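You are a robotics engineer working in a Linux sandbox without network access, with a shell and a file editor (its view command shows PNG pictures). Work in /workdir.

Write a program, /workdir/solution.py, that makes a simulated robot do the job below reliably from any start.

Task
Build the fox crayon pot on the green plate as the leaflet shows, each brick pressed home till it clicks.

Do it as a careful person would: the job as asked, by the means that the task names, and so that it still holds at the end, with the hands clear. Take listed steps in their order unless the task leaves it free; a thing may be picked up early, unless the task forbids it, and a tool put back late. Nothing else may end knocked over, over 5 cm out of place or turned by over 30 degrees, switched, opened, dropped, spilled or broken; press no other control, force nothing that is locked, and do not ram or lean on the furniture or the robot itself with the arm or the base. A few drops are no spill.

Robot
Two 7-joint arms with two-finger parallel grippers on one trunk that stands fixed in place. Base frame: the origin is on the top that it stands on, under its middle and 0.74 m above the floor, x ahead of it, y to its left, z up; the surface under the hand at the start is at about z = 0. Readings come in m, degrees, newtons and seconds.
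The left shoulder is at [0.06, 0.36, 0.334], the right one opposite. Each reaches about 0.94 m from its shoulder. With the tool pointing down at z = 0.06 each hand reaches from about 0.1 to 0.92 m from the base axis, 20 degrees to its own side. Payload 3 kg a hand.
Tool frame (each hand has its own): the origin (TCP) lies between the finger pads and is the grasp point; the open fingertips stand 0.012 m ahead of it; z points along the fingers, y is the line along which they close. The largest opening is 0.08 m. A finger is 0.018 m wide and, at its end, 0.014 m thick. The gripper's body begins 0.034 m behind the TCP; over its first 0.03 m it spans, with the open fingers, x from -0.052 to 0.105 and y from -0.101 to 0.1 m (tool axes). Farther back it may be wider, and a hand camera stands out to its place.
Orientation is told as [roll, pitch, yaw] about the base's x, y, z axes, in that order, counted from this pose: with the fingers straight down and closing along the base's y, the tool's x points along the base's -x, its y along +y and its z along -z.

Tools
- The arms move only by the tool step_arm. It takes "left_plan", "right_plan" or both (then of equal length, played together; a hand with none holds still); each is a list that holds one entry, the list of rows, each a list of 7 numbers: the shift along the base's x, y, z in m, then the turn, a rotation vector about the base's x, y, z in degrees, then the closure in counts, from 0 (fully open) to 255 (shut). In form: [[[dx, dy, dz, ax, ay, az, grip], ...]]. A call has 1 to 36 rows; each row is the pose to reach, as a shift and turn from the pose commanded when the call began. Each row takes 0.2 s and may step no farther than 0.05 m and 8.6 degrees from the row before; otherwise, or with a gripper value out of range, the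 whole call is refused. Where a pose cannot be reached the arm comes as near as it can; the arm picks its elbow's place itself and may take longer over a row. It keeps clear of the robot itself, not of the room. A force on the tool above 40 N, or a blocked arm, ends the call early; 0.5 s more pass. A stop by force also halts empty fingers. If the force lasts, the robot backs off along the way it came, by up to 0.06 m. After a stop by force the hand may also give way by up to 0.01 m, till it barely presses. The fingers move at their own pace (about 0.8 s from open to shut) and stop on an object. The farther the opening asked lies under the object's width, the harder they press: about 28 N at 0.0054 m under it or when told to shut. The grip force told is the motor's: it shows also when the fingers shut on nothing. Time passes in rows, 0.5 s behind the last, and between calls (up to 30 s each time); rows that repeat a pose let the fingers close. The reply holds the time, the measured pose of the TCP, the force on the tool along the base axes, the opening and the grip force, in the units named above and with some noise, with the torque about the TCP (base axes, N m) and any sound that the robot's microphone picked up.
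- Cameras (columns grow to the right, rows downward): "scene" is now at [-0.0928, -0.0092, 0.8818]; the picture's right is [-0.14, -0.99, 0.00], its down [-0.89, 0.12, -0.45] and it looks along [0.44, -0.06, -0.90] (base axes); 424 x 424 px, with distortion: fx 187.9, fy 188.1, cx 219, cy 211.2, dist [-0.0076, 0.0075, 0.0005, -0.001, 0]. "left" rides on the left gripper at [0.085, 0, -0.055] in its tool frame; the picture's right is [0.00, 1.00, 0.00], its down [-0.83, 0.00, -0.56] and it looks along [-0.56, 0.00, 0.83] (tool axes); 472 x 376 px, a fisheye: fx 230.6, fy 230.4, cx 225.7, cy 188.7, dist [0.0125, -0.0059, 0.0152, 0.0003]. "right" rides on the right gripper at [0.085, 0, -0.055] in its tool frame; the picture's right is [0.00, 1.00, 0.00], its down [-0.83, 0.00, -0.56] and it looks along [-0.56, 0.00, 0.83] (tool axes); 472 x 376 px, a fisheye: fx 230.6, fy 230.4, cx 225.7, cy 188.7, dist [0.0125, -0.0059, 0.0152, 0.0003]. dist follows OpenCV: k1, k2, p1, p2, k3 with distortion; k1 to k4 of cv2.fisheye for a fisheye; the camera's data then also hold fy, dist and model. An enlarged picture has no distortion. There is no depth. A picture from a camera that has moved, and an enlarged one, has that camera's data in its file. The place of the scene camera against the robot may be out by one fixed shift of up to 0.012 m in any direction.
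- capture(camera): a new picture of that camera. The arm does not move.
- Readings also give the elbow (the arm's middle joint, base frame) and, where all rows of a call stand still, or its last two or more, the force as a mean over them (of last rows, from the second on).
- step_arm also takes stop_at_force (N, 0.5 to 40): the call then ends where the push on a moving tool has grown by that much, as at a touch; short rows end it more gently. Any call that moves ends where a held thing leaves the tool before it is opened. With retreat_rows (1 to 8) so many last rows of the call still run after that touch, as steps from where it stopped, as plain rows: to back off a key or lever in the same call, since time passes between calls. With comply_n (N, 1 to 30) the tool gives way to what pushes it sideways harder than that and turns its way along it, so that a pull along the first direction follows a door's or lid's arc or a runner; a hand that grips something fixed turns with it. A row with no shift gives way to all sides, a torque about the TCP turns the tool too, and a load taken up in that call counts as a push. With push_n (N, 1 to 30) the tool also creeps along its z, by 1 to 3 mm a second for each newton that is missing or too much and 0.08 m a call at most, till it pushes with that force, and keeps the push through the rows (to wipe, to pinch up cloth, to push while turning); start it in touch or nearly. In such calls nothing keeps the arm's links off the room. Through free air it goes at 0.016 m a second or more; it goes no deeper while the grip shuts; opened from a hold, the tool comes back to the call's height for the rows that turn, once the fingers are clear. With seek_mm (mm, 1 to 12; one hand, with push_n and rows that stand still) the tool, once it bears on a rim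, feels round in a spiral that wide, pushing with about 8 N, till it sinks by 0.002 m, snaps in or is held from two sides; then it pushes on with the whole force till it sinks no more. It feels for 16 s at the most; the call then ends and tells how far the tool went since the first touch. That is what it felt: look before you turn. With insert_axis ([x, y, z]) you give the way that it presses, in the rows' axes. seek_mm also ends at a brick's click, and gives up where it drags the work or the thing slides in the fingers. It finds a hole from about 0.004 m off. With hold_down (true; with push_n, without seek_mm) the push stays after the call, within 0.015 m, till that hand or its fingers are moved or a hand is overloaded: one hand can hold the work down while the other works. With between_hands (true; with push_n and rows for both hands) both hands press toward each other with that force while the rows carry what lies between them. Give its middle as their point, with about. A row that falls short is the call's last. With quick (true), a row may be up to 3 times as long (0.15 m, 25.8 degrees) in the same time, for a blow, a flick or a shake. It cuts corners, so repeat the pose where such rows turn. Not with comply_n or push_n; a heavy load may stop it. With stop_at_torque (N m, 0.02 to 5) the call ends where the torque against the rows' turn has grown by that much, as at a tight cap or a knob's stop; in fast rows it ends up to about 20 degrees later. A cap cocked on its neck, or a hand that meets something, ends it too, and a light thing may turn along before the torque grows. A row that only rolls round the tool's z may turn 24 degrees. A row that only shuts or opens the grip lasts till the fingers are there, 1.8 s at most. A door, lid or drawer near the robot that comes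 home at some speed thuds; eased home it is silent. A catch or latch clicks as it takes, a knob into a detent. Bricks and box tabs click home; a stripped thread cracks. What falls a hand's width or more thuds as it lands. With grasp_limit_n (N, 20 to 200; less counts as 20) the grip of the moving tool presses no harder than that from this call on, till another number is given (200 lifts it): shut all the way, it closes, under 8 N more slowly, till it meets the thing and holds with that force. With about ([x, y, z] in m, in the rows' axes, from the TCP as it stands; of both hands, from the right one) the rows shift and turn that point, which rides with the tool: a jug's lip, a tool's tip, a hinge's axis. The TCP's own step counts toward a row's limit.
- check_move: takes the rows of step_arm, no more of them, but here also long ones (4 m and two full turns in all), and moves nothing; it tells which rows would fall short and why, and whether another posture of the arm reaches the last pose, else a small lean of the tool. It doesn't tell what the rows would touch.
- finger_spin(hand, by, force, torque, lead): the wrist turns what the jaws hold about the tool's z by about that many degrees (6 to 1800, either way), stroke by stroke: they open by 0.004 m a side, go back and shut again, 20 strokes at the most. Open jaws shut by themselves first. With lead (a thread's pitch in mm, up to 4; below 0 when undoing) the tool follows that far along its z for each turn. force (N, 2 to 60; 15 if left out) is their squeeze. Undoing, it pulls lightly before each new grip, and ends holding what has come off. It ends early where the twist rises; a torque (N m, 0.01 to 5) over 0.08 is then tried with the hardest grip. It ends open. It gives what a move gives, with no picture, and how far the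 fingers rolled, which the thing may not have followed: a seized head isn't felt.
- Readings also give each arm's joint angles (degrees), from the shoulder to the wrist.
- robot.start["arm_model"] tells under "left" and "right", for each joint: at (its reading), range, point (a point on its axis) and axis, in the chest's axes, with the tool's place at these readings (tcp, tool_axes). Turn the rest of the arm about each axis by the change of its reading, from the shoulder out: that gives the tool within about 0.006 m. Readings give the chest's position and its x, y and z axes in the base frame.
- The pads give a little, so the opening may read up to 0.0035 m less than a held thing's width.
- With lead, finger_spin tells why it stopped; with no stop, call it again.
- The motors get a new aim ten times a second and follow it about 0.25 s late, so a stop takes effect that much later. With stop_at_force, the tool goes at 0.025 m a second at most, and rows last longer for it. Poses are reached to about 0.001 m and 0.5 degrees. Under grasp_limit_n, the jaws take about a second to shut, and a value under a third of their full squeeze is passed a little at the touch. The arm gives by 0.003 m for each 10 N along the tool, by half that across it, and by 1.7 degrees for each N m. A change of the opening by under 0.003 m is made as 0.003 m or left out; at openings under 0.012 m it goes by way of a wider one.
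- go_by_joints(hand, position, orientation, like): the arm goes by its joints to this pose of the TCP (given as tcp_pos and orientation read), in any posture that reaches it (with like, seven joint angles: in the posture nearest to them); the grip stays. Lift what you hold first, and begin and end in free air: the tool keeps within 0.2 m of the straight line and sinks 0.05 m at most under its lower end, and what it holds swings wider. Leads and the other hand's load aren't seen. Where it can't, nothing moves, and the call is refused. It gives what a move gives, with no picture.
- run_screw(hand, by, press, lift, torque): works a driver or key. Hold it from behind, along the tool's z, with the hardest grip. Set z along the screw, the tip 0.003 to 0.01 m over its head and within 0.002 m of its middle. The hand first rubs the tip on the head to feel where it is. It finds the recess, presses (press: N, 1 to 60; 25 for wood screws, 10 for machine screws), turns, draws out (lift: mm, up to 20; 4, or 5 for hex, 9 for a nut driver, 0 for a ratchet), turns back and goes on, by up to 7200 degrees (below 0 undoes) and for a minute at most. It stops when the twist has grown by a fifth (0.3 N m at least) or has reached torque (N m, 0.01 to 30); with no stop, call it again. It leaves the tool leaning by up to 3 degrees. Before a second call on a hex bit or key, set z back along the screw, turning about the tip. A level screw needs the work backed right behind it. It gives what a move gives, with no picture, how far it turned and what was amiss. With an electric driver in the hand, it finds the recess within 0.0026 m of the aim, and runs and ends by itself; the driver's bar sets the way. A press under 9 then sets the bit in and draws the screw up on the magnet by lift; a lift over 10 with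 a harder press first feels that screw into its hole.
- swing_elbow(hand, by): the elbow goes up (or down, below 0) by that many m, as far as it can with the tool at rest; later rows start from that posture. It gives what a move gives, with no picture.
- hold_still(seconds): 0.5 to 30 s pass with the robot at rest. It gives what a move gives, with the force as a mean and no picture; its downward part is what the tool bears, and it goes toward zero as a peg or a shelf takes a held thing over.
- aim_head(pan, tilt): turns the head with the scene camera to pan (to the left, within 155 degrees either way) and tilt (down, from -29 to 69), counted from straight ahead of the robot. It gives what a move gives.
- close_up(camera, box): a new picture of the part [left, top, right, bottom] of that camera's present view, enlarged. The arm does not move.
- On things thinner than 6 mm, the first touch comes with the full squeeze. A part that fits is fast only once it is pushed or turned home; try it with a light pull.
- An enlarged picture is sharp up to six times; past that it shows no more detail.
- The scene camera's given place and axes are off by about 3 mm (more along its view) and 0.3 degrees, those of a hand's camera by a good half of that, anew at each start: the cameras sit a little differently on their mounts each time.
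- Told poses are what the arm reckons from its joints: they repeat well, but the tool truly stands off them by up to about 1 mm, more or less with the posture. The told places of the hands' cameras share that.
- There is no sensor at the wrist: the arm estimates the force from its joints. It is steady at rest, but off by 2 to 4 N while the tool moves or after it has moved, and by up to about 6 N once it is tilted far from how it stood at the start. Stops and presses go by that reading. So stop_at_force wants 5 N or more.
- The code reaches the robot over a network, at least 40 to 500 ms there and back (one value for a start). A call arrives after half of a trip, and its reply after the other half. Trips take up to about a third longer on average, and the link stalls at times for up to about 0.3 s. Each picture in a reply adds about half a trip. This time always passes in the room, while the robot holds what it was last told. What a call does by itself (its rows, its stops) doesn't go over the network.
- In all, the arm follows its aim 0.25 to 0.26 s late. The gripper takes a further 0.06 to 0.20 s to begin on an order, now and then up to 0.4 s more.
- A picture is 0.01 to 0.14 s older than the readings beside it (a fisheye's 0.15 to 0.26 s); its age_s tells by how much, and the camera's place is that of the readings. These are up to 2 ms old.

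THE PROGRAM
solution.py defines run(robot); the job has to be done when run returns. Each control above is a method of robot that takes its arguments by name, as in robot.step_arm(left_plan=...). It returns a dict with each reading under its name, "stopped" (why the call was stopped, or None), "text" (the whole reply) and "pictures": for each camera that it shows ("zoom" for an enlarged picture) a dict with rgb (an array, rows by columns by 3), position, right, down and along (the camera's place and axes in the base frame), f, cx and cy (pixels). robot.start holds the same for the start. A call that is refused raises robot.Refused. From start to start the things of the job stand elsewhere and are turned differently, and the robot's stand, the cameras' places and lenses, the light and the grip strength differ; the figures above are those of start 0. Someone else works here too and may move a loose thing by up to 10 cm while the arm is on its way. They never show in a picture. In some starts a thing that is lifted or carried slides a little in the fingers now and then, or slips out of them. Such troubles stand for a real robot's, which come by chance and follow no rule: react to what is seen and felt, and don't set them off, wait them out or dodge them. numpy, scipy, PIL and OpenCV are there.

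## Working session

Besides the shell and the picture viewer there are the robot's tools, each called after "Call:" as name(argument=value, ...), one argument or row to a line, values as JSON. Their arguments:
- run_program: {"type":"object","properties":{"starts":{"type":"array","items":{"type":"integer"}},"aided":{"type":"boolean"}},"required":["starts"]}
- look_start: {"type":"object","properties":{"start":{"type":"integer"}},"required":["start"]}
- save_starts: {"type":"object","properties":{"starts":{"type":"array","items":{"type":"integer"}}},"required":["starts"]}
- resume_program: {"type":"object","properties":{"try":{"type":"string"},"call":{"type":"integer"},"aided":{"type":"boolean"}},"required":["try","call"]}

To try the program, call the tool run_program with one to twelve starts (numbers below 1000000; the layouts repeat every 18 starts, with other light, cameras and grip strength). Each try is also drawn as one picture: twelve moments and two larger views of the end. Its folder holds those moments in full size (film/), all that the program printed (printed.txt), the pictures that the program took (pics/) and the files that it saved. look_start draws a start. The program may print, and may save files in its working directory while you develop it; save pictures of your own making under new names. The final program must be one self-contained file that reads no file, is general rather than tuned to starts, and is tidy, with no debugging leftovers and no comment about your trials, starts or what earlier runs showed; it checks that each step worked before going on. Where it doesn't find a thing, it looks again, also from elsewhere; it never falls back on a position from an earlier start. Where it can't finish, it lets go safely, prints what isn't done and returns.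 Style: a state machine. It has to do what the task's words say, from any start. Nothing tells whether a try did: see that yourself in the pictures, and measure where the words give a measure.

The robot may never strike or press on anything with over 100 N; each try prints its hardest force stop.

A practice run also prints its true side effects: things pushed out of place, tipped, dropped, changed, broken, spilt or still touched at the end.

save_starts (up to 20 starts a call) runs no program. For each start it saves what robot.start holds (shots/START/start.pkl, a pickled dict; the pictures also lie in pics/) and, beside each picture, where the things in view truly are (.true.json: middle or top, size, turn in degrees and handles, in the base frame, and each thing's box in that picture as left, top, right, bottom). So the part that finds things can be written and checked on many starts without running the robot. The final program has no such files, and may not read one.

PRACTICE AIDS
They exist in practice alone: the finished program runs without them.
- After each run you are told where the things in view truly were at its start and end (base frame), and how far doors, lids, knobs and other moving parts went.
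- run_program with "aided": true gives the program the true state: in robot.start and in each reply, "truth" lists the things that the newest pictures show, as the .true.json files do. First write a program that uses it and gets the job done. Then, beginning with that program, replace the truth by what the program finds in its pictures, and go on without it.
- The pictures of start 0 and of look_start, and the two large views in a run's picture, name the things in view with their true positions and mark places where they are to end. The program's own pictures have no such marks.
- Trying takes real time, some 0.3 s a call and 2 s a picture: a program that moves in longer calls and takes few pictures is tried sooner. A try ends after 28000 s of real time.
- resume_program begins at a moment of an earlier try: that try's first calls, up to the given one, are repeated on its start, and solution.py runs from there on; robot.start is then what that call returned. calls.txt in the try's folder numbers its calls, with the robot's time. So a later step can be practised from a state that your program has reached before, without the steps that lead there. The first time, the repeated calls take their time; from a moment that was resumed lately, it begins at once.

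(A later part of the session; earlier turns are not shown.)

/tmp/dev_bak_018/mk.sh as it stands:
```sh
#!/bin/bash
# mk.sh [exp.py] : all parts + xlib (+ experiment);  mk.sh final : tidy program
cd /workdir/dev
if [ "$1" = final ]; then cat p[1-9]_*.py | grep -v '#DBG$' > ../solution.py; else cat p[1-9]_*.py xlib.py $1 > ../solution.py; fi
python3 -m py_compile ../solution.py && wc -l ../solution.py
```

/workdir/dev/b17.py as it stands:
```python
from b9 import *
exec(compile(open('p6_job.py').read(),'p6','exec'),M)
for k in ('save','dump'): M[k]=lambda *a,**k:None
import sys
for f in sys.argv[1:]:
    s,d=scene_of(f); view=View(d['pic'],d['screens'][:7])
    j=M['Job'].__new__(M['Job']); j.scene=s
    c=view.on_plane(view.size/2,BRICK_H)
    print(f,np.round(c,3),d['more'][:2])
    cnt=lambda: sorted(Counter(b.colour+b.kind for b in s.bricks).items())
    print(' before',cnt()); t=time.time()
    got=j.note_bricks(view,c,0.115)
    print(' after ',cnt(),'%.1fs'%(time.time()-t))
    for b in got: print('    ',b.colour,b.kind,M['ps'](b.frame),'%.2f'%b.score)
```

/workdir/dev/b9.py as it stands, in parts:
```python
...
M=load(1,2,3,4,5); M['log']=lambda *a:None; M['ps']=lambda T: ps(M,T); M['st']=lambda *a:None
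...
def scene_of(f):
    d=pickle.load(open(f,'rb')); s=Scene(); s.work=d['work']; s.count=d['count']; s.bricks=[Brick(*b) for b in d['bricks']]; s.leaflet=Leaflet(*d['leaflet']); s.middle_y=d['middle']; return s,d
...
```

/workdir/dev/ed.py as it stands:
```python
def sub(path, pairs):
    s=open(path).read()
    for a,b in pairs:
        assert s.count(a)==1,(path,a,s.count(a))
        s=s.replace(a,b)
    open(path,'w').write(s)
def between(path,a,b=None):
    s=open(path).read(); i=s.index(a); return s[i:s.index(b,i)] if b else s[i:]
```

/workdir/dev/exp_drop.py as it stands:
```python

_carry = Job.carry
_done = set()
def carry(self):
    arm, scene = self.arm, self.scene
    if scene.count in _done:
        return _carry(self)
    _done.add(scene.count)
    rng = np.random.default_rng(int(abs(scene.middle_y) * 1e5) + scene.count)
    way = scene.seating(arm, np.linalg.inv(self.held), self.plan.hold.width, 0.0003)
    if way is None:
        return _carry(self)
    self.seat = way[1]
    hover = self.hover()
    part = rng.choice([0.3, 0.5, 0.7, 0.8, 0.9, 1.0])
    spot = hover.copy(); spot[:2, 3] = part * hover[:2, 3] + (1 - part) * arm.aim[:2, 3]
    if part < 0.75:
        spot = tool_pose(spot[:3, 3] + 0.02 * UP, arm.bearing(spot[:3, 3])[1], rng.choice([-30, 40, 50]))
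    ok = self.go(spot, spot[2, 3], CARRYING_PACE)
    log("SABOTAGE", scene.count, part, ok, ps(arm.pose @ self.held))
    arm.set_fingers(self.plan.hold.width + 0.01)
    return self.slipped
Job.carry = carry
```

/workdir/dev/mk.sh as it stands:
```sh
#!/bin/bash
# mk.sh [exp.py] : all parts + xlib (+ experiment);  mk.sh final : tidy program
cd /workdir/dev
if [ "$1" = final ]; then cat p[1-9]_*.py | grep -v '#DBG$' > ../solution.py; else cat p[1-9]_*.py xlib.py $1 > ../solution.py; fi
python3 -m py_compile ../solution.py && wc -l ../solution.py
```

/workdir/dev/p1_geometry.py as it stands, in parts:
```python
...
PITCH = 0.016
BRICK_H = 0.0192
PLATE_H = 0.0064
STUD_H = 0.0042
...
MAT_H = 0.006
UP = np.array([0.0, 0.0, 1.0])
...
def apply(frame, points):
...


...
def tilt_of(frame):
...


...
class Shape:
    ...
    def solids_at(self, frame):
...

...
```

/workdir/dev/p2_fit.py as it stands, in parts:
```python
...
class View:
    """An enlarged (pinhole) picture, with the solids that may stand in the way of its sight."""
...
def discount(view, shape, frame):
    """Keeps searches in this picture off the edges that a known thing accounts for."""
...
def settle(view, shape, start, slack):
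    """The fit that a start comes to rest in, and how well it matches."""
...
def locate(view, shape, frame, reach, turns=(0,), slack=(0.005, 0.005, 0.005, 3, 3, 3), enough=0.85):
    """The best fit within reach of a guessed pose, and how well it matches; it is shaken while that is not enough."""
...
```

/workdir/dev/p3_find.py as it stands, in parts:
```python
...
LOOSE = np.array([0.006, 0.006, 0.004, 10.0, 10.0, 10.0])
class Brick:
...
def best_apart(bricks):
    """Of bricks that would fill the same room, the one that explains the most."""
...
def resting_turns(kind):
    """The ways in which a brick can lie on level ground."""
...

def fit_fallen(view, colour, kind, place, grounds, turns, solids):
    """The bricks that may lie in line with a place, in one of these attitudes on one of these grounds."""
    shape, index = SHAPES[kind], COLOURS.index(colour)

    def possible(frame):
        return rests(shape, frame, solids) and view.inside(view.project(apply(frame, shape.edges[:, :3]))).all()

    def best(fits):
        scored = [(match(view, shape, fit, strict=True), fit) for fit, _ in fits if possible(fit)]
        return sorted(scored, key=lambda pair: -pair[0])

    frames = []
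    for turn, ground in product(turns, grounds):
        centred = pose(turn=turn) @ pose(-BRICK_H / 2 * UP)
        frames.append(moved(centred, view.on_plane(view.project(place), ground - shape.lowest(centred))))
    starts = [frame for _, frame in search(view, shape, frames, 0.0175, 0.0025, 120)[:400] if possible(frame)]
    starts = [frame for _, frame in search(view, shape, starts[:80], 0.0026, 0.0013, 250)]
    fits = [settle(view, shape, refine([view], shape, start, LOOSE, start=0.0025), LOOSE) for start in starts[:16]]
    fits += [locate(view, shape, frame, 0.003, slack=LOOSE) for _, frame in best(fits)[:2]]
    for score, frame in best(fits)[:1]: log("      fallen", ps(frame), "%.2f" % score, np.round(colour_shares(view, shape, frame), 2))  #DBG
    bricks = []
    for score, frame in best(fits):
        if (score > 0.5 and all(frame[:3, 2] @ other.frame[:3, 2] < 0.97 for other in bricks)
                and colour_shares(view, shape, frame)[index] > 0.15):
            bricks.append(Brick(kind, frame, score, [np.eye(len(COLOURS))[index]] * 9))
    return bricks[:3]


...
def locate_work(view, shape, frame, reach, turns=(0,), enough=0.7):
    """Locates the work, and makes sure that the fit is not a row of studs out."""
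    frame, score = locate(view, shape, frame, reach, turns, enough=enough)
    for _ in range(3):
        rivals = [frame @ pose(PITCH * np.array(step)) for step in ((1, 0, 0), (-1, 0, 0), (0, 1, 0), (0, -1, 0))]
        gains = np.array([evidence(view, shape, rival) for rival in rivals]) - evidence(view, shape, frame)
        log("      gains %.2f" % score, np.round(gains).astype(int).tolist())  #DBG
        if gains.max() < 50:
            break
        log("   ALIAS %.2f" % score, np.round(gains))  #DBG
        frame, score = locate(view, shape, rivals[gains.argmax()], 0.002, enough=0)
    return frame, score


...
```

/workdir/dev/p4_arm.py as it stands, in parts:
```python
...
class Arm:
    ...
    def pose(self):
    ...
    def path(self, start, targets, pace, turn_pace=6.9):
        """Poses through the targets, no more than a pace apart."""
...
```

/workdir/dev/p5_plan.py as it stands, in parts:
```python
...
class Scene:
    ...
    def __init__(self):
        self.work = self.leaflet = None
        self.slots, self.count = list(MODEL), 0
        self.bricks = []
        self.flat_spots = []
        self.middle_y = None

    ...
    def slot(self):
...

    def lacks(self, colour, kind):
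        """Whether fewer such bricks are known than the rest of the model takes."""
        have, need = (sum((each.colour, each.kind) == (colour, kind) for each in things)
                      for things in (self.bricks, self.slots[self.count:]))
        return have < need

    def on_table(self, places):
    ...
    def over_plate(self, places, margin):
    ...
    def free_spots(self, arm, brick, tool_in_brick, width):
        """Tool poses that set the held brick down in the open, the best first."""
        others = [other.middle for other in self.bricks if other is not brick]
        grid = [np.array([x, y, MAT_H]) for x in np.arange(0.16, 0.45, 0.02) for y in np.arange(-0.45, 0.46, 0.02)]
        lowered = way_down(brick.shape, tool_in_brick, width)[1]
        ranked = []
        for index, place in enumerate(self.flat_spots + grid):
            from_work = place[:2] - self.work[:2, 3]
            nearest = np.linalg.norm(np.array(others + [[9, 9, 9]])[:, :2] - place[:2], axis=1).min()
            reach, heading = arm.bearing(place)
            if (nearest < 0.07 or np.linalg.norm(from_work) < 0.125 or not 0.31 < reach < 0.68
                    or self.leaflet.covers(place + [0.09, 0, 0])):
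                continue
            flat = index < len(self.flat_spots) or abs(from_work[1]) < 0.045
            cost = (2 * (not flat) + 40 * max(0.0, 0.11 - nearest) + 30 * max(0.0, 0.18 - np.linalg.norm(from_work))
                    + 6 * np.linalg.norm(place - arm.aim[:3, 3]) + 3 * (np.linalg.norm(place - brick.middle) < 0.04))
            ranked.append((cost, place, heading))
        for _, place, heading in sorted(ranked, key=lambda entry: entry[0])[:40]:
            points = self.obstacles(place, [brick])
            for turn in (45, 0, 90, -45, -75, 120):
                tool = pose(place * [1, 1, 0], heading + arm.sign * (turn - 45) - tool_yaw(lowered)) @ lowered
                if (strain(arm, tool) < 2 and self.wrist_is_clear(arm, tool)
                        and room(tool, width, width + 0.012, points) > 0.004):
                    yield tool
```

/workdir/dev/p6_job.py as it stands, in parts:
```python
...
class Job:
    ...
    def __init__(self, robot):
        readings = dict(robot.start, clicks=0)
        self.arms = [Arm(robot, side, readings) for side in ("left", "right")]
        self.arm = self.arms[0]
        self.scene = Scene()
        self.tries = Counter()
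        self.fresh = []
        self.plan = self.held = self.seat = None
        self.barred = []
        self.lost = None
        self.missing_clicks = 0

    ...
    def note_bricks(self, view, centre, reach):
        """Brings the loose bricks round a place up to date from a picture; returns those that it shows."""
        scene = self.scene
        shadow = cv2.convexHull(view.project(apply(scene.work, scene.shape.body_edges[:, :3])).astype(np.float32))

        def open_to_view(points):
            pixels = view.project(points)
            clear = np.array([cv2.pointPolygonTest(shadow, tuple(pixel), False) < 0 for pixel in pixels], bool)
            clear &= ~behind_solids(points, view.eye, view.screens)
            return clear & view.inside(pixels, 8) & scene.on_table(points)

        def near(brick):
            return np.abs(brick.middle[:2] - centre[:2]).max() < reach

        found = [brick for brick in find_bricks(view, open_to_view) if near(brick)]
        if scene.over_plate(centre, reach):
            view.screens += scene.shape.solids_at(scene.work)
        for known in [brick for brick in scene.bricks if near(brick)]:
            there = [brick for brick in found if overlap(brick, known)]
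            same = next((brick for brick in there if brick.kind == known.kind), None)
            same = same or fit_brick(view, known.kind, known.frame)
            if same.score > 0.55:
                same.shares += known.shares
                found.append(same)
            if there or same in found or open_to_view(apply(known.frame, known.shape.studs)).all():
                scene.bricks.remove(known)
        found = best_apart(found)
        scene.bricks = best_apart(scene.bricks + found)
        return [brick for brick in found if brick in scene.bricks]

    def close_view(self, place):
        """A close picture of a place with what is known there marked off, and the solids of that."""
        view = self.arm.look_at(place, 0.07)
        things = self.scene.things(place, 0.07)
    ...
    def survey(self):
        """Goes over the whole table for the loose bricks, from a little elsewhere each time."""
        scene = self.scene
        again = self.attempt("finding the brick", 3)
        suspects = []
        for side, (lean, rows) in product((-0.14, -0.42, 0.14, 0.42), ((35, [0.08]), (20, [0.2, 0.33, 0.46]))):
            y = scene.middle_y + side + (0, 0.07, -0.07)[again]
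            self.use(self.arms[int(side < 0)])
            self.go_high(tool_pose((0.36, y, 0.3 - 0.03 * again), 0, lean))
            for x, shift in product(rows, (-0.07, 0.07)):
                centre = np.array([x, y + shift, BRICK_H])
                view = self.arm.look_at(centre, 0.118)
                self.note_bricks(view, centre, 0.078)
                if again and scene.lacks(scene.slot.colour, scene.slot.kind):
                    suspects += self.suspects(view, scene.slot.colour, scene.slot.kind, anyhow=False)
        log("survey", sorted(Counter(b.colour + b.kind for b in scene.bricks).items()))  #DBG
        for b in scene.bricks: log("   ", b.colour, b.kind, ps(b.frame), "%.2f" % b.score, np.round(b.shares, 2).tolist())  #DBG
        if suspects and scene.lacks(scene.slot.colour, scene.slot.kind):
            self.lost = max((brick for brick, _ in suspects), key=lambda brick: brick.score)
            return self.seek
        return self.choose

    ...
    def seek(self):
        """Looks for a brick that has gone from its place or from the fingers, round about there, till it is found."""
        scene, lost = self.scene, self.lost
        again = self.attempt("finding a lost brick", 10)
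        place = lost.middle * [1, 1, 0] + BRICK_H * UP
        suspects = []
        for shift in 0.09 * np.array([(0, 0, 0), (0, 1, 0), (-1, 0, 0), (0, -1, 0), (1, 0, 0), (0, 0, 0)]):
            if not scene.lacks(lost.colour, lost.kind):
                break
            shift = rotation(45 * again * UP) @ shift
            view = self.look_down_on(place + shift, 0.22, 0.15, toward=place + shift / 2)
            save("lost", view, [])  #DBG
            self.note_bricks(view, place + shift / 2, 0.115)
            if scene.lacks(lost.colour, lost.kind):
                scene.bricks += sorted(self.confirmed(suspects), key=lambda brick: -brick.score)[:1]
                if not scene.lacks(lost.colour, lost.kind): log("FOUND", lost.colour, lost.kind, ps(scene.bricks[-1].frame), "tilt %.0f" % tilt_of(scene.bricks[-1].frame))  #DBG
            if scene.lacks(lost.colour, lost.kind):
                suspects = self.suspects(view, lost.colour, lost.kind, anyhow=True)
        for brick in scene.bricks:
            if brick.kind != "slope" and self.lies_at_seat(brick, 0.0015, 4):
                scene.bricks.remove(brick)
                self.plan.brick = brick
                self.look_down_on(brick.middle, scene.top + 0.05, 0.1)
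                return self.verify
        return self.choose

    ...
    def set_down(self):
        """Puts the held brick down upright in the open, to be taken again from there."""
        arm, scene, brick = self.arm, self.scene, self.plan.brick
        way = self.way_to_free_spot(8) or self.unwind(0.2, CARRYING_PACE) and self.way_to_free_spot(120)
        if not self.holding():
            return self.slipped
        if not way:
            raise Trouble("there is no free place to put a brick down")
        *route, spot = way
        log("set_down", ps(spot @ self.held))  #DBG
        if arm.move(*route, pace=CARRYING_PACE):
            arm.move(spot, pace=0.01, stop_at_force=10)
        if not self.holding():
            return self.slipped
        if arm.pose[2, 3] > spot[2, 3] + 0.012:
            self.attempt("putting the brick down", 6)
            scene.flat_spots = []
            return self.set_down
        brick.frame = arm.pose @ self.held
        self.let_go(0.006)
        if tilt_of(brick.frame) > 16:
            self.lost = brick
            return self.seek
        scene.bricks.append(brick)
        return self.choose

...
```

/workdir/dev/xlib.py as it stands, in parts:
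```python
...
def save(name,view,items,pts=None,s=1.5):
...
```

```bash
cd /workdir/runs/048_start82; ls | tail -32; python3 -c "
from PIL import Image
import glob
fs=sorted(glob.glob('*.jpg'))[-17:][:8]
print(fs)
ims=[Image.open(f).convert('RGB') for f in fs]
ims=[i.resize((480,480)) for i in ims]
m=Image.new('RGB',(1920,960))
for k,i in enumerate(ims): m.paste(i,(480*(k%4),480*(k//4)))
m.save('/tmp/m.png')"; cd ..;  f=048_start71/log.txt; tail -60 $f | grep -v 'would fall short\|measure\|elbow\|gains' | cut -c1-190
```

```text
127_m07.jpg
128_m07.jpg
129_m07.jpg
130_i08.jpg
131_g08.jpg
132_lost.jpg
133_odd.pkl
134_odd.jpg
135_fallen.jpg
136_fallen.pkl
137_lost.jpg
138_confirm.jpg
139_confirm.pkl
140_confirm.jpg
141_confirm.pkl
142_i08.jpg
143_g08.jpg
144_i08.jpg
145_g08.jpg
146_i08.jpg
147_g08.jpg
148_i08.jpg
149_g08.jpg
150_i08.jpg
151_g08.jpg
calls.txt
film
film.png
log.txt
pics
printed.txt
solution.py
['131_g08.jpg', '132_lost.jpg', '134_odd.jpg', '135_fallen.jpg', '137_lost.jpg', '138_confirm.jpg', '140_confirm.jpg', '142_i08.jpg']
> secure 2112s
> next_brick 2112s
NEXT step 8: orange long brick at studs (3, 7) 
> choose 2112s
> inspect 2114s
inspect [('orange', 'long', '(196.15 354.05 25.54) y-51.93 t(4.38 -0.97)', np.float64(0.85))]
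> choose 2119s
> grasp 2122s
grasp left MOVES orange long hold (-0.00 -17.02 4.16) y-90.00 t(-0.00 -52.85) w 63.7 open 79.7 stretch 0.260 wind 81
   close (196.57 353.85 21.50) y-50.52 t(-0.48 7.97) 0.72 [ 0.4 -0.2 -4. ]
       1796.9 left [0.21, 0.3652, 0.0265] miss 0.0 F [1.9, -0.4, 0.4] w 0.0793  stopped in row 5 (left hand): the force on the tool changed by as much as was asked; the commanded pose now li
> choose 2127s
> inspect 2128s
inspect [('orange', 'long', '(196.32 354.09 25.46) y-51.86 t(4.31 -0.76)', np.float64(0.86))]
> choose 2131s
> grasp 2134s
grasp left MOVES orange long hold (-0.00 -17.03 4.17) y-90.00 t(-0.00 -52.92) w 63.7 open 79.7 stretch 0.261 wind 81
   close (196.34 354.26 26.36) y-51.59 t(7.60 -2.28) 0.87 [0.  0.2 0.9]
> set_down 2140s
set_down (334.99 488.99 23.54) y-64.85 t(64.77 25.13)
       1824.9 left [0.3633, 0.5024, 0.0871] miss 28.6 F [-0.8, -1.0, 2.0] w 0.0631   [87.4, 56.3, -73.5, 168.7, 143.9, 40.9, -85.6]
> set_down 2160s
set_down (434.29 202.29 23.54) y-36.53 t(36.50 53.42)
       1834.0 left [0.4368, 0.2056, 0.0576] miss 0.0 F [1.2, 0.0, 1.3] w 0.0631  stopped in row 4 (left hand): the force on the tool changed by as much as was asked; the commanded pose now l
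> set_down 2173s
set_down (434.29 202.29 23.54) y-36.53 t(36.50 53.42)
       1840.3 left [0.4374, 0.2067, 0.0577] miss 0.0 F [-0.6, -0.3, 1.7] w 0.0631  stopped in row 3 (left hand): the force on the tool changed by as much as was asked; the commanded pose now
> set_down 2182s
set_down (434.29 202.29 23.54) y-36.53 t(36.50 53.42)
       1846.7 left [0.4367, 0.2064, 0.0576] miss 0.0 F [1.0, -0.7, 2.5] w 0.0631  stopped in row 4 (left hand): the force on the tool changed by as much as was asked; the commanded pose now 
> set_down 2192s
set_down (434.29 202.29 23.54) y-36.53 t(36.50 53.42)
       1853.1 left [0.437, 0.2058, 0.0576] miss 0.0 F [-0.5, -0.9, 1.3] w 0.0631  stopped in row 3 (left hand): the force on the tool changed by as much as was asked; the commanded pose now 
> set_down 2202s
set_down (434.29 202.29 23.54) y-36.53 t(36.50 53.42)
       1859.5 left [0.4373, 0.2061, 0.0574] miss 0.0 F [0.8, 0.1, 0.5] w 0.0631  stopped in row 3 (left hand): the force on the tool changed by as much as was asked; the commanded pose now l
> set_down 2212s
set_down (434.29 202.29 23.54) y-36.53 t(36.50 53.42)
       1866.0 left [0.4371, 0.2065, 0.0574] miss 0.0 F [-0.3, -1.1, 0.9] w 0.0631  stopped in row 4 (left hand): the force on the tool changed by as much as was asked; the commanded pose now
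ERROR Traceback (most recent call last):
  File "solution.py", line 2171, in run
    state, errors = state(), 0
                    ~~~~~^^
  File "solution.py", line 1964, in set_down
    self.attempt("putting the brick down", 6)
    ~~~~~~~~~~~~^^^^^^^^^^^^^^^^^^^^^^^^^^^^^
  File "solution.py", line 1502, in attempt
    raise Trouble(f"{what} did not work in {most} tries")
<run_path>.Trouble: putting the brick down did not work in 6 tries

> give_up 2222s
set_down (434.29 202.29 23.54) y-36.53 t(36.50 53.42)
       1872.4 left [0.4371, 0.2057, 0.0571] miss 0.0 F [-0.3, 0.4, 2.6] w 0.0631  stopped in row 3 (left hand): the force on the tool changed by as much as was asked; the commanded pose now 
       1873.5 left [0.437, 0.2055, 0.0572] miss 0.0 F [-0.8, 0.3, 2.2] w 0.0631  stopped in row 2 (left hand): the force on the tool changed by as much as was asked; the commanded pose now l
       1877.1 left [0.4368, 0.2074, 0.1201] miss 139.9 F [-0.6, 0.2, -0.4] w 0.0751   [83.2, 38.2, -44.6, 123.7, 163.5, -32.9, -67.9]
   WOUND UP [83.2, 38.2, -44.6, 123.7, 163.5, -32.9, -67.9]
   joints left [83.2, 38.2, -44.6, 123.7, 163.5, -32.9, -67.9] -> [20.2, -19.0, 1.8, 150.6, 0.8, 48.1, 74.6] 5.0s
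   joints left [20.2, -19.0, 1.8, 150.6, 0.8, 48.1, 74.6] -> [-31.5, -33.8, 0.5, 141.1, 0.6, 72.6, -31.1] 3.3s
```

View /tmp/m.png

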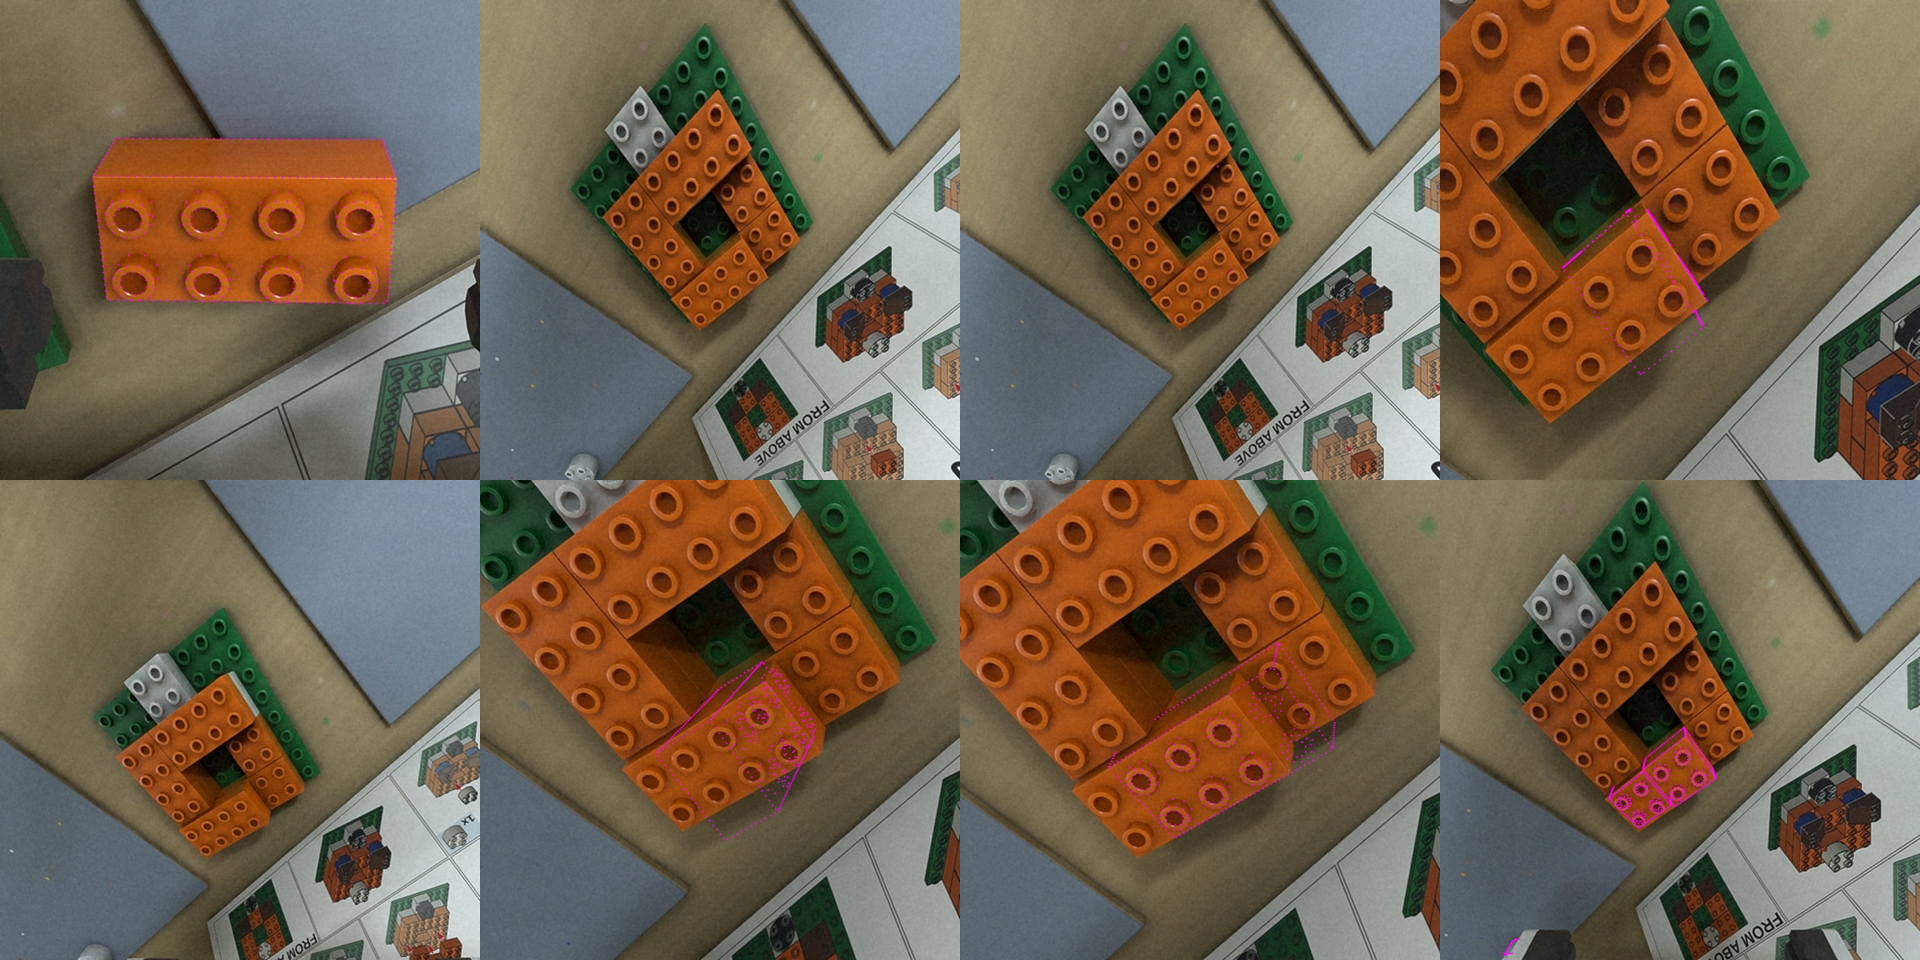

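```bash
cd /workdir/runs; f=048_start68/log.txt; grep -c SABOT $f; n=$(grep -n '^SABOTAGE' $f | tail -1 | cut -d: -f1); tail -n +$n $f | grep -v 'would fall short\|joints\|measure\|^    [a-z]* [a-z]* (\|elbow\|gains' | awk '!/fallen/ || $0 ~ / 0\.[6-9][0-9] \[/' | cut -c1-190 | head -70; ls 048_start68/*lost.jpg | tail -30 | xargs -n1 basename | tr '\n' ' '
```

```text
19
SABOTAGE 18 0.3 True (269.38 209.76 125.23) y69.94 t(-14.18 -41.65)
       3399.7 right [0.2636, 0.1939, 0.1395] miss 0.1 F [-0.9, 0.3, 0.0] w 0.0416 thud  
> slipped 3698s
LOST (269.51 209.85 125.23) y69.97 t(-14.28 -41.61)
> seek 3700s
      fallen (318.09 37.78 71.48) y105.75 t(-8.06 52.55) 0.66 [0.13 0.   0.4  0.87 0.  ]
      fallen (313.31 42.24 79.06) y-116.12 t(-6.68 60.88) 0.61 [0.22 0.   0.43 0.7  0.  ]
      confirm (322.01 20.59 46.77) y111.07 t(-11.46 69.37) 0.66 0.71
      confirm (319.16 30.99 60.23) y-79.22 t(-8.46 59.15) 0.61 0.72
      confirm (313.43 35.78 50.38) y-86.39 t(-6.35 16.86) 0.58 0.50
      confirm (264.00 153.94 1.26) y-4.32 t(3.81 74.00) 0.54 0.46
FOUND brown slope (319.16 30.99 60.23) y-79.22 t(-8.46 59.15) tilt 119
> choose 3816s
> survey 3817s
survey [('brownslope', 1), ('whiteround', 1)]
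> choose 3870s
> survey 3872s
survey [('brownslope', 1), ('whiteround', 1)]
> choose 3920s
> survey 3921s
survey [('brownslope', 1), ('whiteround', 1)]
> choose 3968s
> survey 3970s
ERROR Traceback (most recent call last):
  File "solution.py", line 2171, in run
    state, errors = state(), 0
                    ~~~~~^^
  File "solution.py", line 1810, in survey
    again = self.attempt("finding the brick", 3)
  File "solution.py", line 1502, in attempt
    raise Trouble(f"{what} did not work in {most} tries")
<run_path>.Trouble: finding the brick did not work in 3 tries

> give_up 3970s
343_lost.jpg 352_lost.jpg 357_lost.jpg 365_lost.jpg 374_lost.jpg 389_lost.jpg 392_lost.jpg 399_lost.jpg 423_lost.jpg 428_lost.jpg 438_lost.jpg 447_lost.jpg 452_lost.jpg 468_lost.jpg 473_lost.jpg 479_lost.jpg 484_lost.jpg 492_lost.jpg 497_lost.jpg 502_lost.jpg 511_lost.jpg 516_lost.jpg 528_lost.jpg 533_lost.jpg 537_lost.jpg 544_lost.jpg 561_lost.jpg 572_lost.jpg 591_lost.jpg 602_lost.jpg 
```

```bash
cd /workdir/dev; cat p2_fit.py
```

```text
# ---------------------------------------------------------------- fitting shapes to pictures

def slopes_of(tone):
    """The products xx, xy and yy of a picture's slopes, summed over its colours."""
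    gx = cv2.Scharr(tone, cv2.CV_32F, 1, 0, scale=1 / 32)
    gy = cv2.Scharr(tone, cv2.CV_32F, 0, 1, scale=1 / 32)
    return (gx * gx).sum(2), (gx * gy).sum(2), (gy * gy).sum(2)


def grain_of(raw, smooth):
    """How much each pixel's tone scatters by chance, as told by all pixels of about its brightness."""
    rough = np.linalg.norm(raw - smooth, axis=2)
    level = cv2.blur(np.exp(-2 * smooth).sum(2), (3, 3)) ** 0.5
    order = np.argsort(level[::2, ::2].ravel())
    levels, roughs = (np.array_split(each[::2, ::2].ravel()[order], 10) for each in (level, rough))
    rates = [np.percentile(each, 30) / middle.mean() for each, middle in zip(roughs, levels)]
    return (level * np.interp(level, [each.mean() for each in levels], rates)).astype(np.float32)


class View:
    """An enlarged (pinhole) picture, with the solids that may stand in the way of its sight."""

    BINS = 12

    def __init__(self, picture, screens=()):
        self.rgb = np.asarray(picture["rgb"])
        self.eye = np.array(picture["position"], float)
        self.axes = unit(np.array([picture["right"], picture["down"], picture["along"]], float))
        self.f = float(picture["f"])
        self.centre = np.array([picture["cx"], picture["cy"]], float)
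        self.screens = list(screens)
        self.size = np.array(self.rgb.shape[1::-1])
        raw = self.rgb.astype(np.float32) + 20
        self.smooth = cv2.GaussianBlur(raw, (0, 0), 0.8)
        self.tone = np.log(self.smooth)
        self.grain = grain_of(np.log(raw), self.tone)
        self.unexplained = np.ones(self.rgb.shape[:2], np.uint8)
        self.maps = {}

    def project(self, points):
        seen = (points - self.eye) @ self.axes.T
        return self.centre + self.f * seen[..., :2] / np.maximum(seen[..., 2:], 1e-3)

    def on_plane(self, pixels, height):
        rays = np.concatenate([(pixels - self.centre) / self.f, np.ones_like(pixels[..., :1])], -1) @ self.axes
        return self.eye + rays * (height - self.eye[2]) / rays[..., 2:]

    def inside(self, pixels, margin=2):
        return ((pixels >= margin) & (pixels <= self.size - 1 - margin)).all(-1)

    def scale(self, point):
        """Pixels to the metre at this point."""
        return self.f / max((point - self.eye) @ self.axes[2], 1e-3)

    def normals(self, points, directions):
        along = unit(self.project(points + 1e-4 * directions) - self.project(points))
        return np.stack([-along[:, 1], along[:, 0]], 1)

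    def edge_maps(self, blur):
        """For each direction, how clearly each pixel lies on an edge across it (0 to 1), spread by blur pixels."""
        blur = round(2 * blur) / 2
        if blur not in self.maps:
            xx, xy, yy = slopes_of(self.tone)
            total = xx + yy + self.grain ** 2 + 0.02 ** 2
            maps = [((xx - yy) * np.cos(2 * angle) + 2 * xy * np.sin(2 * angle)) / total
                    for angle in np.arange(self.BINS) * np.pi / self.BINS]
            maps = [np.maximum(each, 0).astype(np.float32) ** 2 * self.unexplained for each in maps]
            self.maps[blur] = np.array([cv2.GaussianBlur(each, (0, 0), blur) if blur else each for each in maps])
        return self.maps[blur]

    def edge_strength(self, pixels, normals, blur):
        bins = np.rint(np.arctan2(normals[:, 1], normals[:, 0]) / np.pi * self.BINS).astype(int) % self.BINS
        spots = np.clip(np.rint(pixels), 0, self.size - 1).astype(int)
        return self.edge_maps(blur)[bins, spots[..., 1], spots[..., 0]] * self.inside(pixels)

    def edges_near(self, pixels, normals, reach):
        """Offsets along the normals and strengths of the edges within reach of each pixel."""
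        steps = np.arange(-np.ceil(2 * reach) - 2, np.ceil(2 * reach) + 3) / 2
        spots = (pixels[:, None] + steps[:, None] * normals[:, None]).astype(np.float32)
        along = (1.3 * normals[:, None, ::-1] * [1, -1]).astype(np.float32)
        left, middle, right = (cv2.remap(self.smooth, each, None, cv2.INTER_CUBIC, borderMode=cv2.BORDER_REPLICATE)
                               for each in (spots - along, spots, spots + along))
        level = (left + middle + right) / 3
        rise = level[:, 2:] - level[:, :-2]
        slope = np.linalg.norm(rise / level.mean(1, keepdims=True), axis=2)
        before, here, after = slope[:, :-2], slope[:, 1:-1], slope[:, 2:]
        peak = (here > before) & (here >= after)
        bend = np.minimum(before - 2 * here + after, -1e-9)
        offsets = steps[2:-2] + np.where(peak, 0.25 * (before - after) / bend, 0)
        contrast = ((rise[:, 1:-1] / level[:, 2:-2]) ** 2).sum(2)
        askew = (((right - left) / level) ** 2).sum(2)[:, 2:-2]
        grain = cv2.remap(self.grain, spots, None, cv2.INTER_NEAREST, borderMode=cv2.BORDER_REPLICATE)[:, 2:-2]
        doubt = 0.023 ** 2 + (0.6 * grain) ** 2 + 0.18 * askew
        return offsets, peak * contrast ** 2 / (contrast ** 2 + doubt ** 2)


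def seen_edges(view, shape, frame, most=900):
    """Up to so many visible edge samples of the shape that lie in the picture."""
    edges, is_detail = shape.outline(frame, view.eye, view.screens)
    chosen = np.flatnonzero(view.inside(view.project(apply(frame, edges[:, :3])), 4))
    if len(chosen) > most:
        chosen = np.random.default_rng(0).choice(chosen, most, replace=False)
    return edges[chosen], is_detail[chosen]


def search(view, shape, frames, reach, step, most=300):
    """Each pose slid level to where its edges match the picture best: (score, pose) pairs, best first."""
    line = np.arange(-round(reach / step), round(reach / step) + 1) * step
    shifts = np.stack(np.meshgrid(line, line, [0.0]), -1).reshape(-1, 3)
    found = []
    for frame in frames:
        edges, _ = seen_edges(view, shape, frame, most)
        if len(edges) < 30:
            continue
        points = apply(frame, edges[:, :3])
        normals = view.normals(points, edges[:, 3:] @ frame[:3, :3].T)
        blur = 0.5 * step * view.scale(frames[0][:3, 3])
        scores = view.edge_strength(view.project(points + shifts[:, None]), normals, blur).mean(1)
        found.append((scores.max(), moved(frame, shifts[scores.argmax()])))
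    return sorted(found, key=lambda pair: -pair[0])


def refine(views, shape, frame, slack, prior=None, start=0.001):
    """The pose drawn onto the nearest edges; slack (m, m, m, deg, deg, deg) says how far it may be from the prior."""
    prior = frame if prior is None else prior
    stiffness = np.diag(1 / np.r_[slack[:3], np.radians(slack[3:])] ** 2)
    for width in start * np.array([1.0, 0.6, 0.35]):
        sights = []
        for view in views:
            edges, _ = seen_edges(view, shape, frame)
            if len(edges) < 20:
                continue
            points = apply(frame, edges[:, :3])
            pixels, normals = view.project(points), view.normals(points, edges[:, 3:] @ frame[:3, :3].T)
            spread = max(width * view.scale(points.mean(0)), 0.7)
            sights.append((view, edges[:, :3], pixels, normals, spread, *view.edges_near(pixels, normals, 3 * spread)))
        for _ in range(6):
            matrix = stiffness.copy()
            pull = stiffness @ np.r_[prior[:3, 3] - frame[:3, 3], np.radians(turn_between(frame, prior))]
            for view, local, pixels, normals, spread, offsets, strengths in sights:
                points = apply(frame, local)
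                now = view.project(points)
                errors = offsets - ((now - pixels) * normals).sum(1, keepdims=True)
                votes = strengths * np.exp(-0.5 * (errors / spread) ** 2)
                total = votes.sum(1)
                error = (votes * errors).sum(1) / (total + 1e-9)
                weight = total / (total + 0.3) * min(1.0, 150 / len(points)) / 0.7 ** 2
                off_centre = ((now - view.centre) * normals).sum(1)[:, None]
                across = normals @ view.axes[:2] * view.f - off_centre * view.axes[2]
                across /= ((points - view.eye) @ view.axes[2])[:, None]
                rates = np.c_[across, np.cross(points - frame[:3, 3], across)]
                matrix += rates.T @ (rates * weight[:, None])
                pull += rates.T @ (weight * error)
            change = np.linalg.solve(matrix, pull)
            frame = moved(frame, change[:3], np.degrees(change[3:]))
    return frame


def borne_out(view, frame, edges):
    """How well the picture bears out each of the edge samples, from 0 to 1."""
    points = apply(frame, edges[:, :3])
    pixels, normals = view.project(points), view.normals(points, edges[:, 3:] @ frame[:3, :3].T)
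    spread = max(0.0003 * view.scale(points.mean(0)), 0.8)
    offsets, strengths = view.edges_near(pixels, normals, 2 * spread)
    return (strengths * np.exp(-0.5 * (offsets / spread) ** 2)).max(1)


def match(view, shape, frame, strict=False):
    """How well the picture bears out the shape's body and its details, from 0 to 1; if strict, details have to show."""
    edges, is_detail = seen_edges(view, shape, frame)
    if len(edges) < 20:
        return 0.0
    hits = borne_out(view, frame, edges)
    body = hits[~is_detail].sum() / max((~is_detail).sum(), 10)
    unseen = max(30 - is_detail.sum(), 0)
    return np.sqrt(body * (hits[is_detail].sum() + unseen * body * (not strict)) / (is_detail.sum() + unseen))


def evidence(view, shape, frame):
    """By how much the edge samples that the picture bears out outweigh those that it belies; hidden ones count nil."""
    edges, _ = seen_edges(view, shape, frame, 9000)
    return (borne_out(view, frame, edges) - 0.4).sum() if len(edges) else 0.0


def discount(view, shape, frame):
    """Keeps searches in this picture off the edges that a known thing accounts for."""
    edges, _ = seen_edges(view, shape, frame, 9000)
    if len(edges) >= 20:
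        edges = edges[borne_out(view, frame, edges) > 0.4]
        strokes = view.project(apply(frame, edges[:, None, :3] + edges[:, None, 3:] * [[-0.0011], [0.0011]]))
        cv2.polylines(view.unexplained, list(np.rint(strokes).astype(np.int32)), False, 0, 3)
        view.maps.clear()


def settle(view, shape, start, slack):
    """The fit that a start comes to rest in, and how well it matches."""
    fit = refine([view], shape, refine([view], shape, start, slack, start=0.0013), slack, start=0.0006)
    return fit, match(view, shape, fit)


def locate(view, shape, frame, reach, turns=(0,), slack=(0.005, 0.005, 0.005, 3, 3, 3), enough=0.85):
    """The best fit within reach of a guessed pose, and how well it matches; it is shaken while that is not enough."""
    def better(best, starts, reach):
        found = search(view, shape, starts, reach, max(0.0008, reach / 12))
        return max([best] + [settle(view, shape, start, slack) for _, start in found[:2]], key=lambda pair: pair[1])

    best = better((frame, 0.0), [moved(frame, turn=turn * UP) for turn in turns], reach)
    sight = unit(frame[:3, 3] - view.eye)
    crown = pose(shape.studs.mean(0))
    for depth, roll, pitch in ((0.003, 0, 0), (-0.003, 0, 0), (0, 6, 0), (0, -6, 0), (0, 0, 6), (0, 0, -6)):
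        if not 0.25 < best[1] < enough:
            break
        start, within = (best[0], 0.002) if best[1] > 0.6 else (frame, reach)
        best = better(best, [moved(start @ crown, depth * sight, (roll, pitch, 0)) @ np.linalg.inv(crown)], within)
    return best
```

```bash
cd /workdir/dev; cat > /tmp/e.py <<'EOF'
import sys; sys.path.insert(0,'/workdir/dev')
from ed import *
sub('/workdir/dev/p3_find.py',[
('''def fit_fallen(view,''','''def rows_out(frame):
    """The poses that are a row of studs away from this one, and so look much the same."""
    return [frame @ pose(PITCH * np.array(step)) for step in ((1, 0, 0), (-1, 0, 0), (0, 1, 0), (0, -1, 0))]


def fit_fallen(view,'''),
('''    fits += [locate(view, shape, frame, 0.003, slack=LOOSE) for _, frame in best(fits)[:2]]
''','''    upright = [frame for _, frame in best(fits) if tilt_of(frame) < 20]
    fits += [settle(view, shape, rival, LOOSE) for frame in upright[:2] for rival in rows_out(frame)]
    fits += [locate(view, shape, frame, 0.003, slack=LOOSE) for _, frame in best(fits)[:2]]
'''),
('''        rivals = [frame @ pose(PITCH * np.array(step)) for step in ((1, 0, 0), (-1, 0, 0), (0, 1, 0), (0, -1, 0))]
''','''        rivals = rows_out(frame)
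'''),
])
sub('/workdir/dev/p5_plan.py',[
('''        self.flat_spots = []
''','''        self.flat_spots, self.blocked_spots = [], []
'''),
('''    def lacks(self, colour, kind):
        """Whether fewer such bricks are known than the rest of the model takes."""
        have, need = (sum((each.colour, each.kind) == (colour, kind) for each in things)
                      for things in (self.bricks, self.slots[self.count:]))
        return have < need
''','''    def spare(self, like):
        """How many more bricks of this colour and kind are known than the rest of the model takes."""
        have, need = (sum((each.colour, each.kind) == (like.colour, like.kind) for each in things)
                      for things in (self.bricks, self.slots[self.count:]))
        return have - need

    def lacks(self, like):
        return self.spare(like) < 0
'''),
('''        others = [other.middle for other in self.bricks if other is not brick]
''','''        others = [other.middle for other in self.bricks if other is not brick] + self.blocked_spots
'''),
])
s=open('/workdir/dev/p6_job.py').read()
s=s.replace('scene.lacks(lost.colour, lost.kind)','scene.lacks(lost)').replace('scene.lacks(scene.slot.colour, scene.slot.kind)','scene.lacks(scene.slot)')
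open('/workdir/dev/p6_job.py','w').write(s)
sub('/workdir/dev/p6_job.py',[
('''        scene.bricks = best_apart(scene.bricks + found)
        return''','''        scene.bricks = best_apart(scene.bricks + found)
        for brick in [brick for brick in found[::-1] if brick in scene.bricks]:
            doubtful = len(brick.shares) == 1 and scene.over_plate(brick.middle, 0.03)
            if doubtful and scene.spare(brick) > 0:
                scene.bricks.remove(brick)
        return'''),
('''            scene.flat_spots = []
''','''            scene.blocked_spots.append(apply(spot @ self.held, BRICK_H / 2 * UP))
'''),
('''        self.barred = []
        return self.secure''','''        self.barred, scene.blocked_spots = [], []
        return self.secure'''),
])
EOF
python3 /tmp/e.py; grep -n "lacks" p*.py | cut -c1-130; export OMP_NUM_THREADS=1; cat > b18.py <<'EOF'
from b9 import *
M['log']=print
import sys
for f in sys.argv[1:]:
    s,d=scene_of(f); view=View(d['pic'],d['screens'][:7]); colour,kind,spot=d['more']
    things=s.things(spot,0.07)
    for th in things: discount(view,*th)
    solids=[p for sh,fr in things for p in sh.solids_at(fr)]; view.screens+=solids
    highest = s.top + 0.001 if s.over_plate(spot, 0.04) else 0
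    grounds = [MAT_H / 2, *np.arange(PLATE_H + STUD_H, highest, BRICK_H)]
    t=time.time(); got=fit_fallen(view,colour,kind,spot,grounds,resting_turns(kind),solids)
    print(f,'%.1fs'%(time.time()-t),[(M['ps'](b.frame),round(b.score,2)) for b in got])
EOF
python3 b18.py ../runs/048_start82/136_fallen.pkl ../runs/047_start68/009_fallen.pkl;  python3 b17.py ../runs/048_start82/133_odd.pkl
```

```text
p5_plan.py:218:    def lacks(self, like):
p6_job.py:355:                if again and scene.lacks(scene.slot):
p6_job.py:359:        if suspects and scene.lacks(scene.slot):
p6_job.py:425:            if not scene.lacks(lost):
p6_job.py:431:            if scene.lacks(lost):
p6_job.py:433:                if not scene.lacks(lost): log("FOUND", lost.colour, lost.kind, ps(scene.bricks[-1].frame), "tilt %.0
p6_job.py:434:            if scene.lacks(lost):
      fallen (402.77 -53.28 29.32) yaw -102.03 tilt(2.58 -0.70) 0.91 [0.98 0.   0.   0.05 0.  ]
../runs/048_start82/136_fallen.pkl 4.6s [('(402.77 -53.28 29.32) yaw -102.03 tilt(2.58 -0.70)', np.float64(0.91)), ('(403.59 -44.21 63.07) yaw -64.72 tilt(12.31 55.95)', np.float64(0.56))]
      fallen (264.26 -6.05 11.19) yaw 125.53 tilt(-2.63 -0.15) 0.60 [0.   0.   0.02 0.   0.44]
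../runs/047_start68/009_fallen.pkl 3.0s [('(264.26 -6.05 11.19) yaw 125.53 tilt(-2.63 -0.15)', np.float64(0.6))]
../runs/048_start82/133_odd.pkl [ 0.387 -0.032  0.019] ('orange', 'long')
 before [('blackround', 1), ('blueround', 2), ('brownslope', 2), ('orangelong', 3), ('orangesquare', 2), ('whiteround', 1)]
 after  [('blackround', 1), ('blueround', 2), ('brownslope', 2), ('orangelong', 3), ('orangesquare', 2), ('whiteround', 1)] 0.1s
```

```bash
cd /workdir/dev; ./mk.sh final; awk 'length>120' ../solution.py; cp ../solution.py bak/final_049.py; ./mk.sh exp_drop.py
```

```text
2153 ../solution.py
2236 ../solution.py
```

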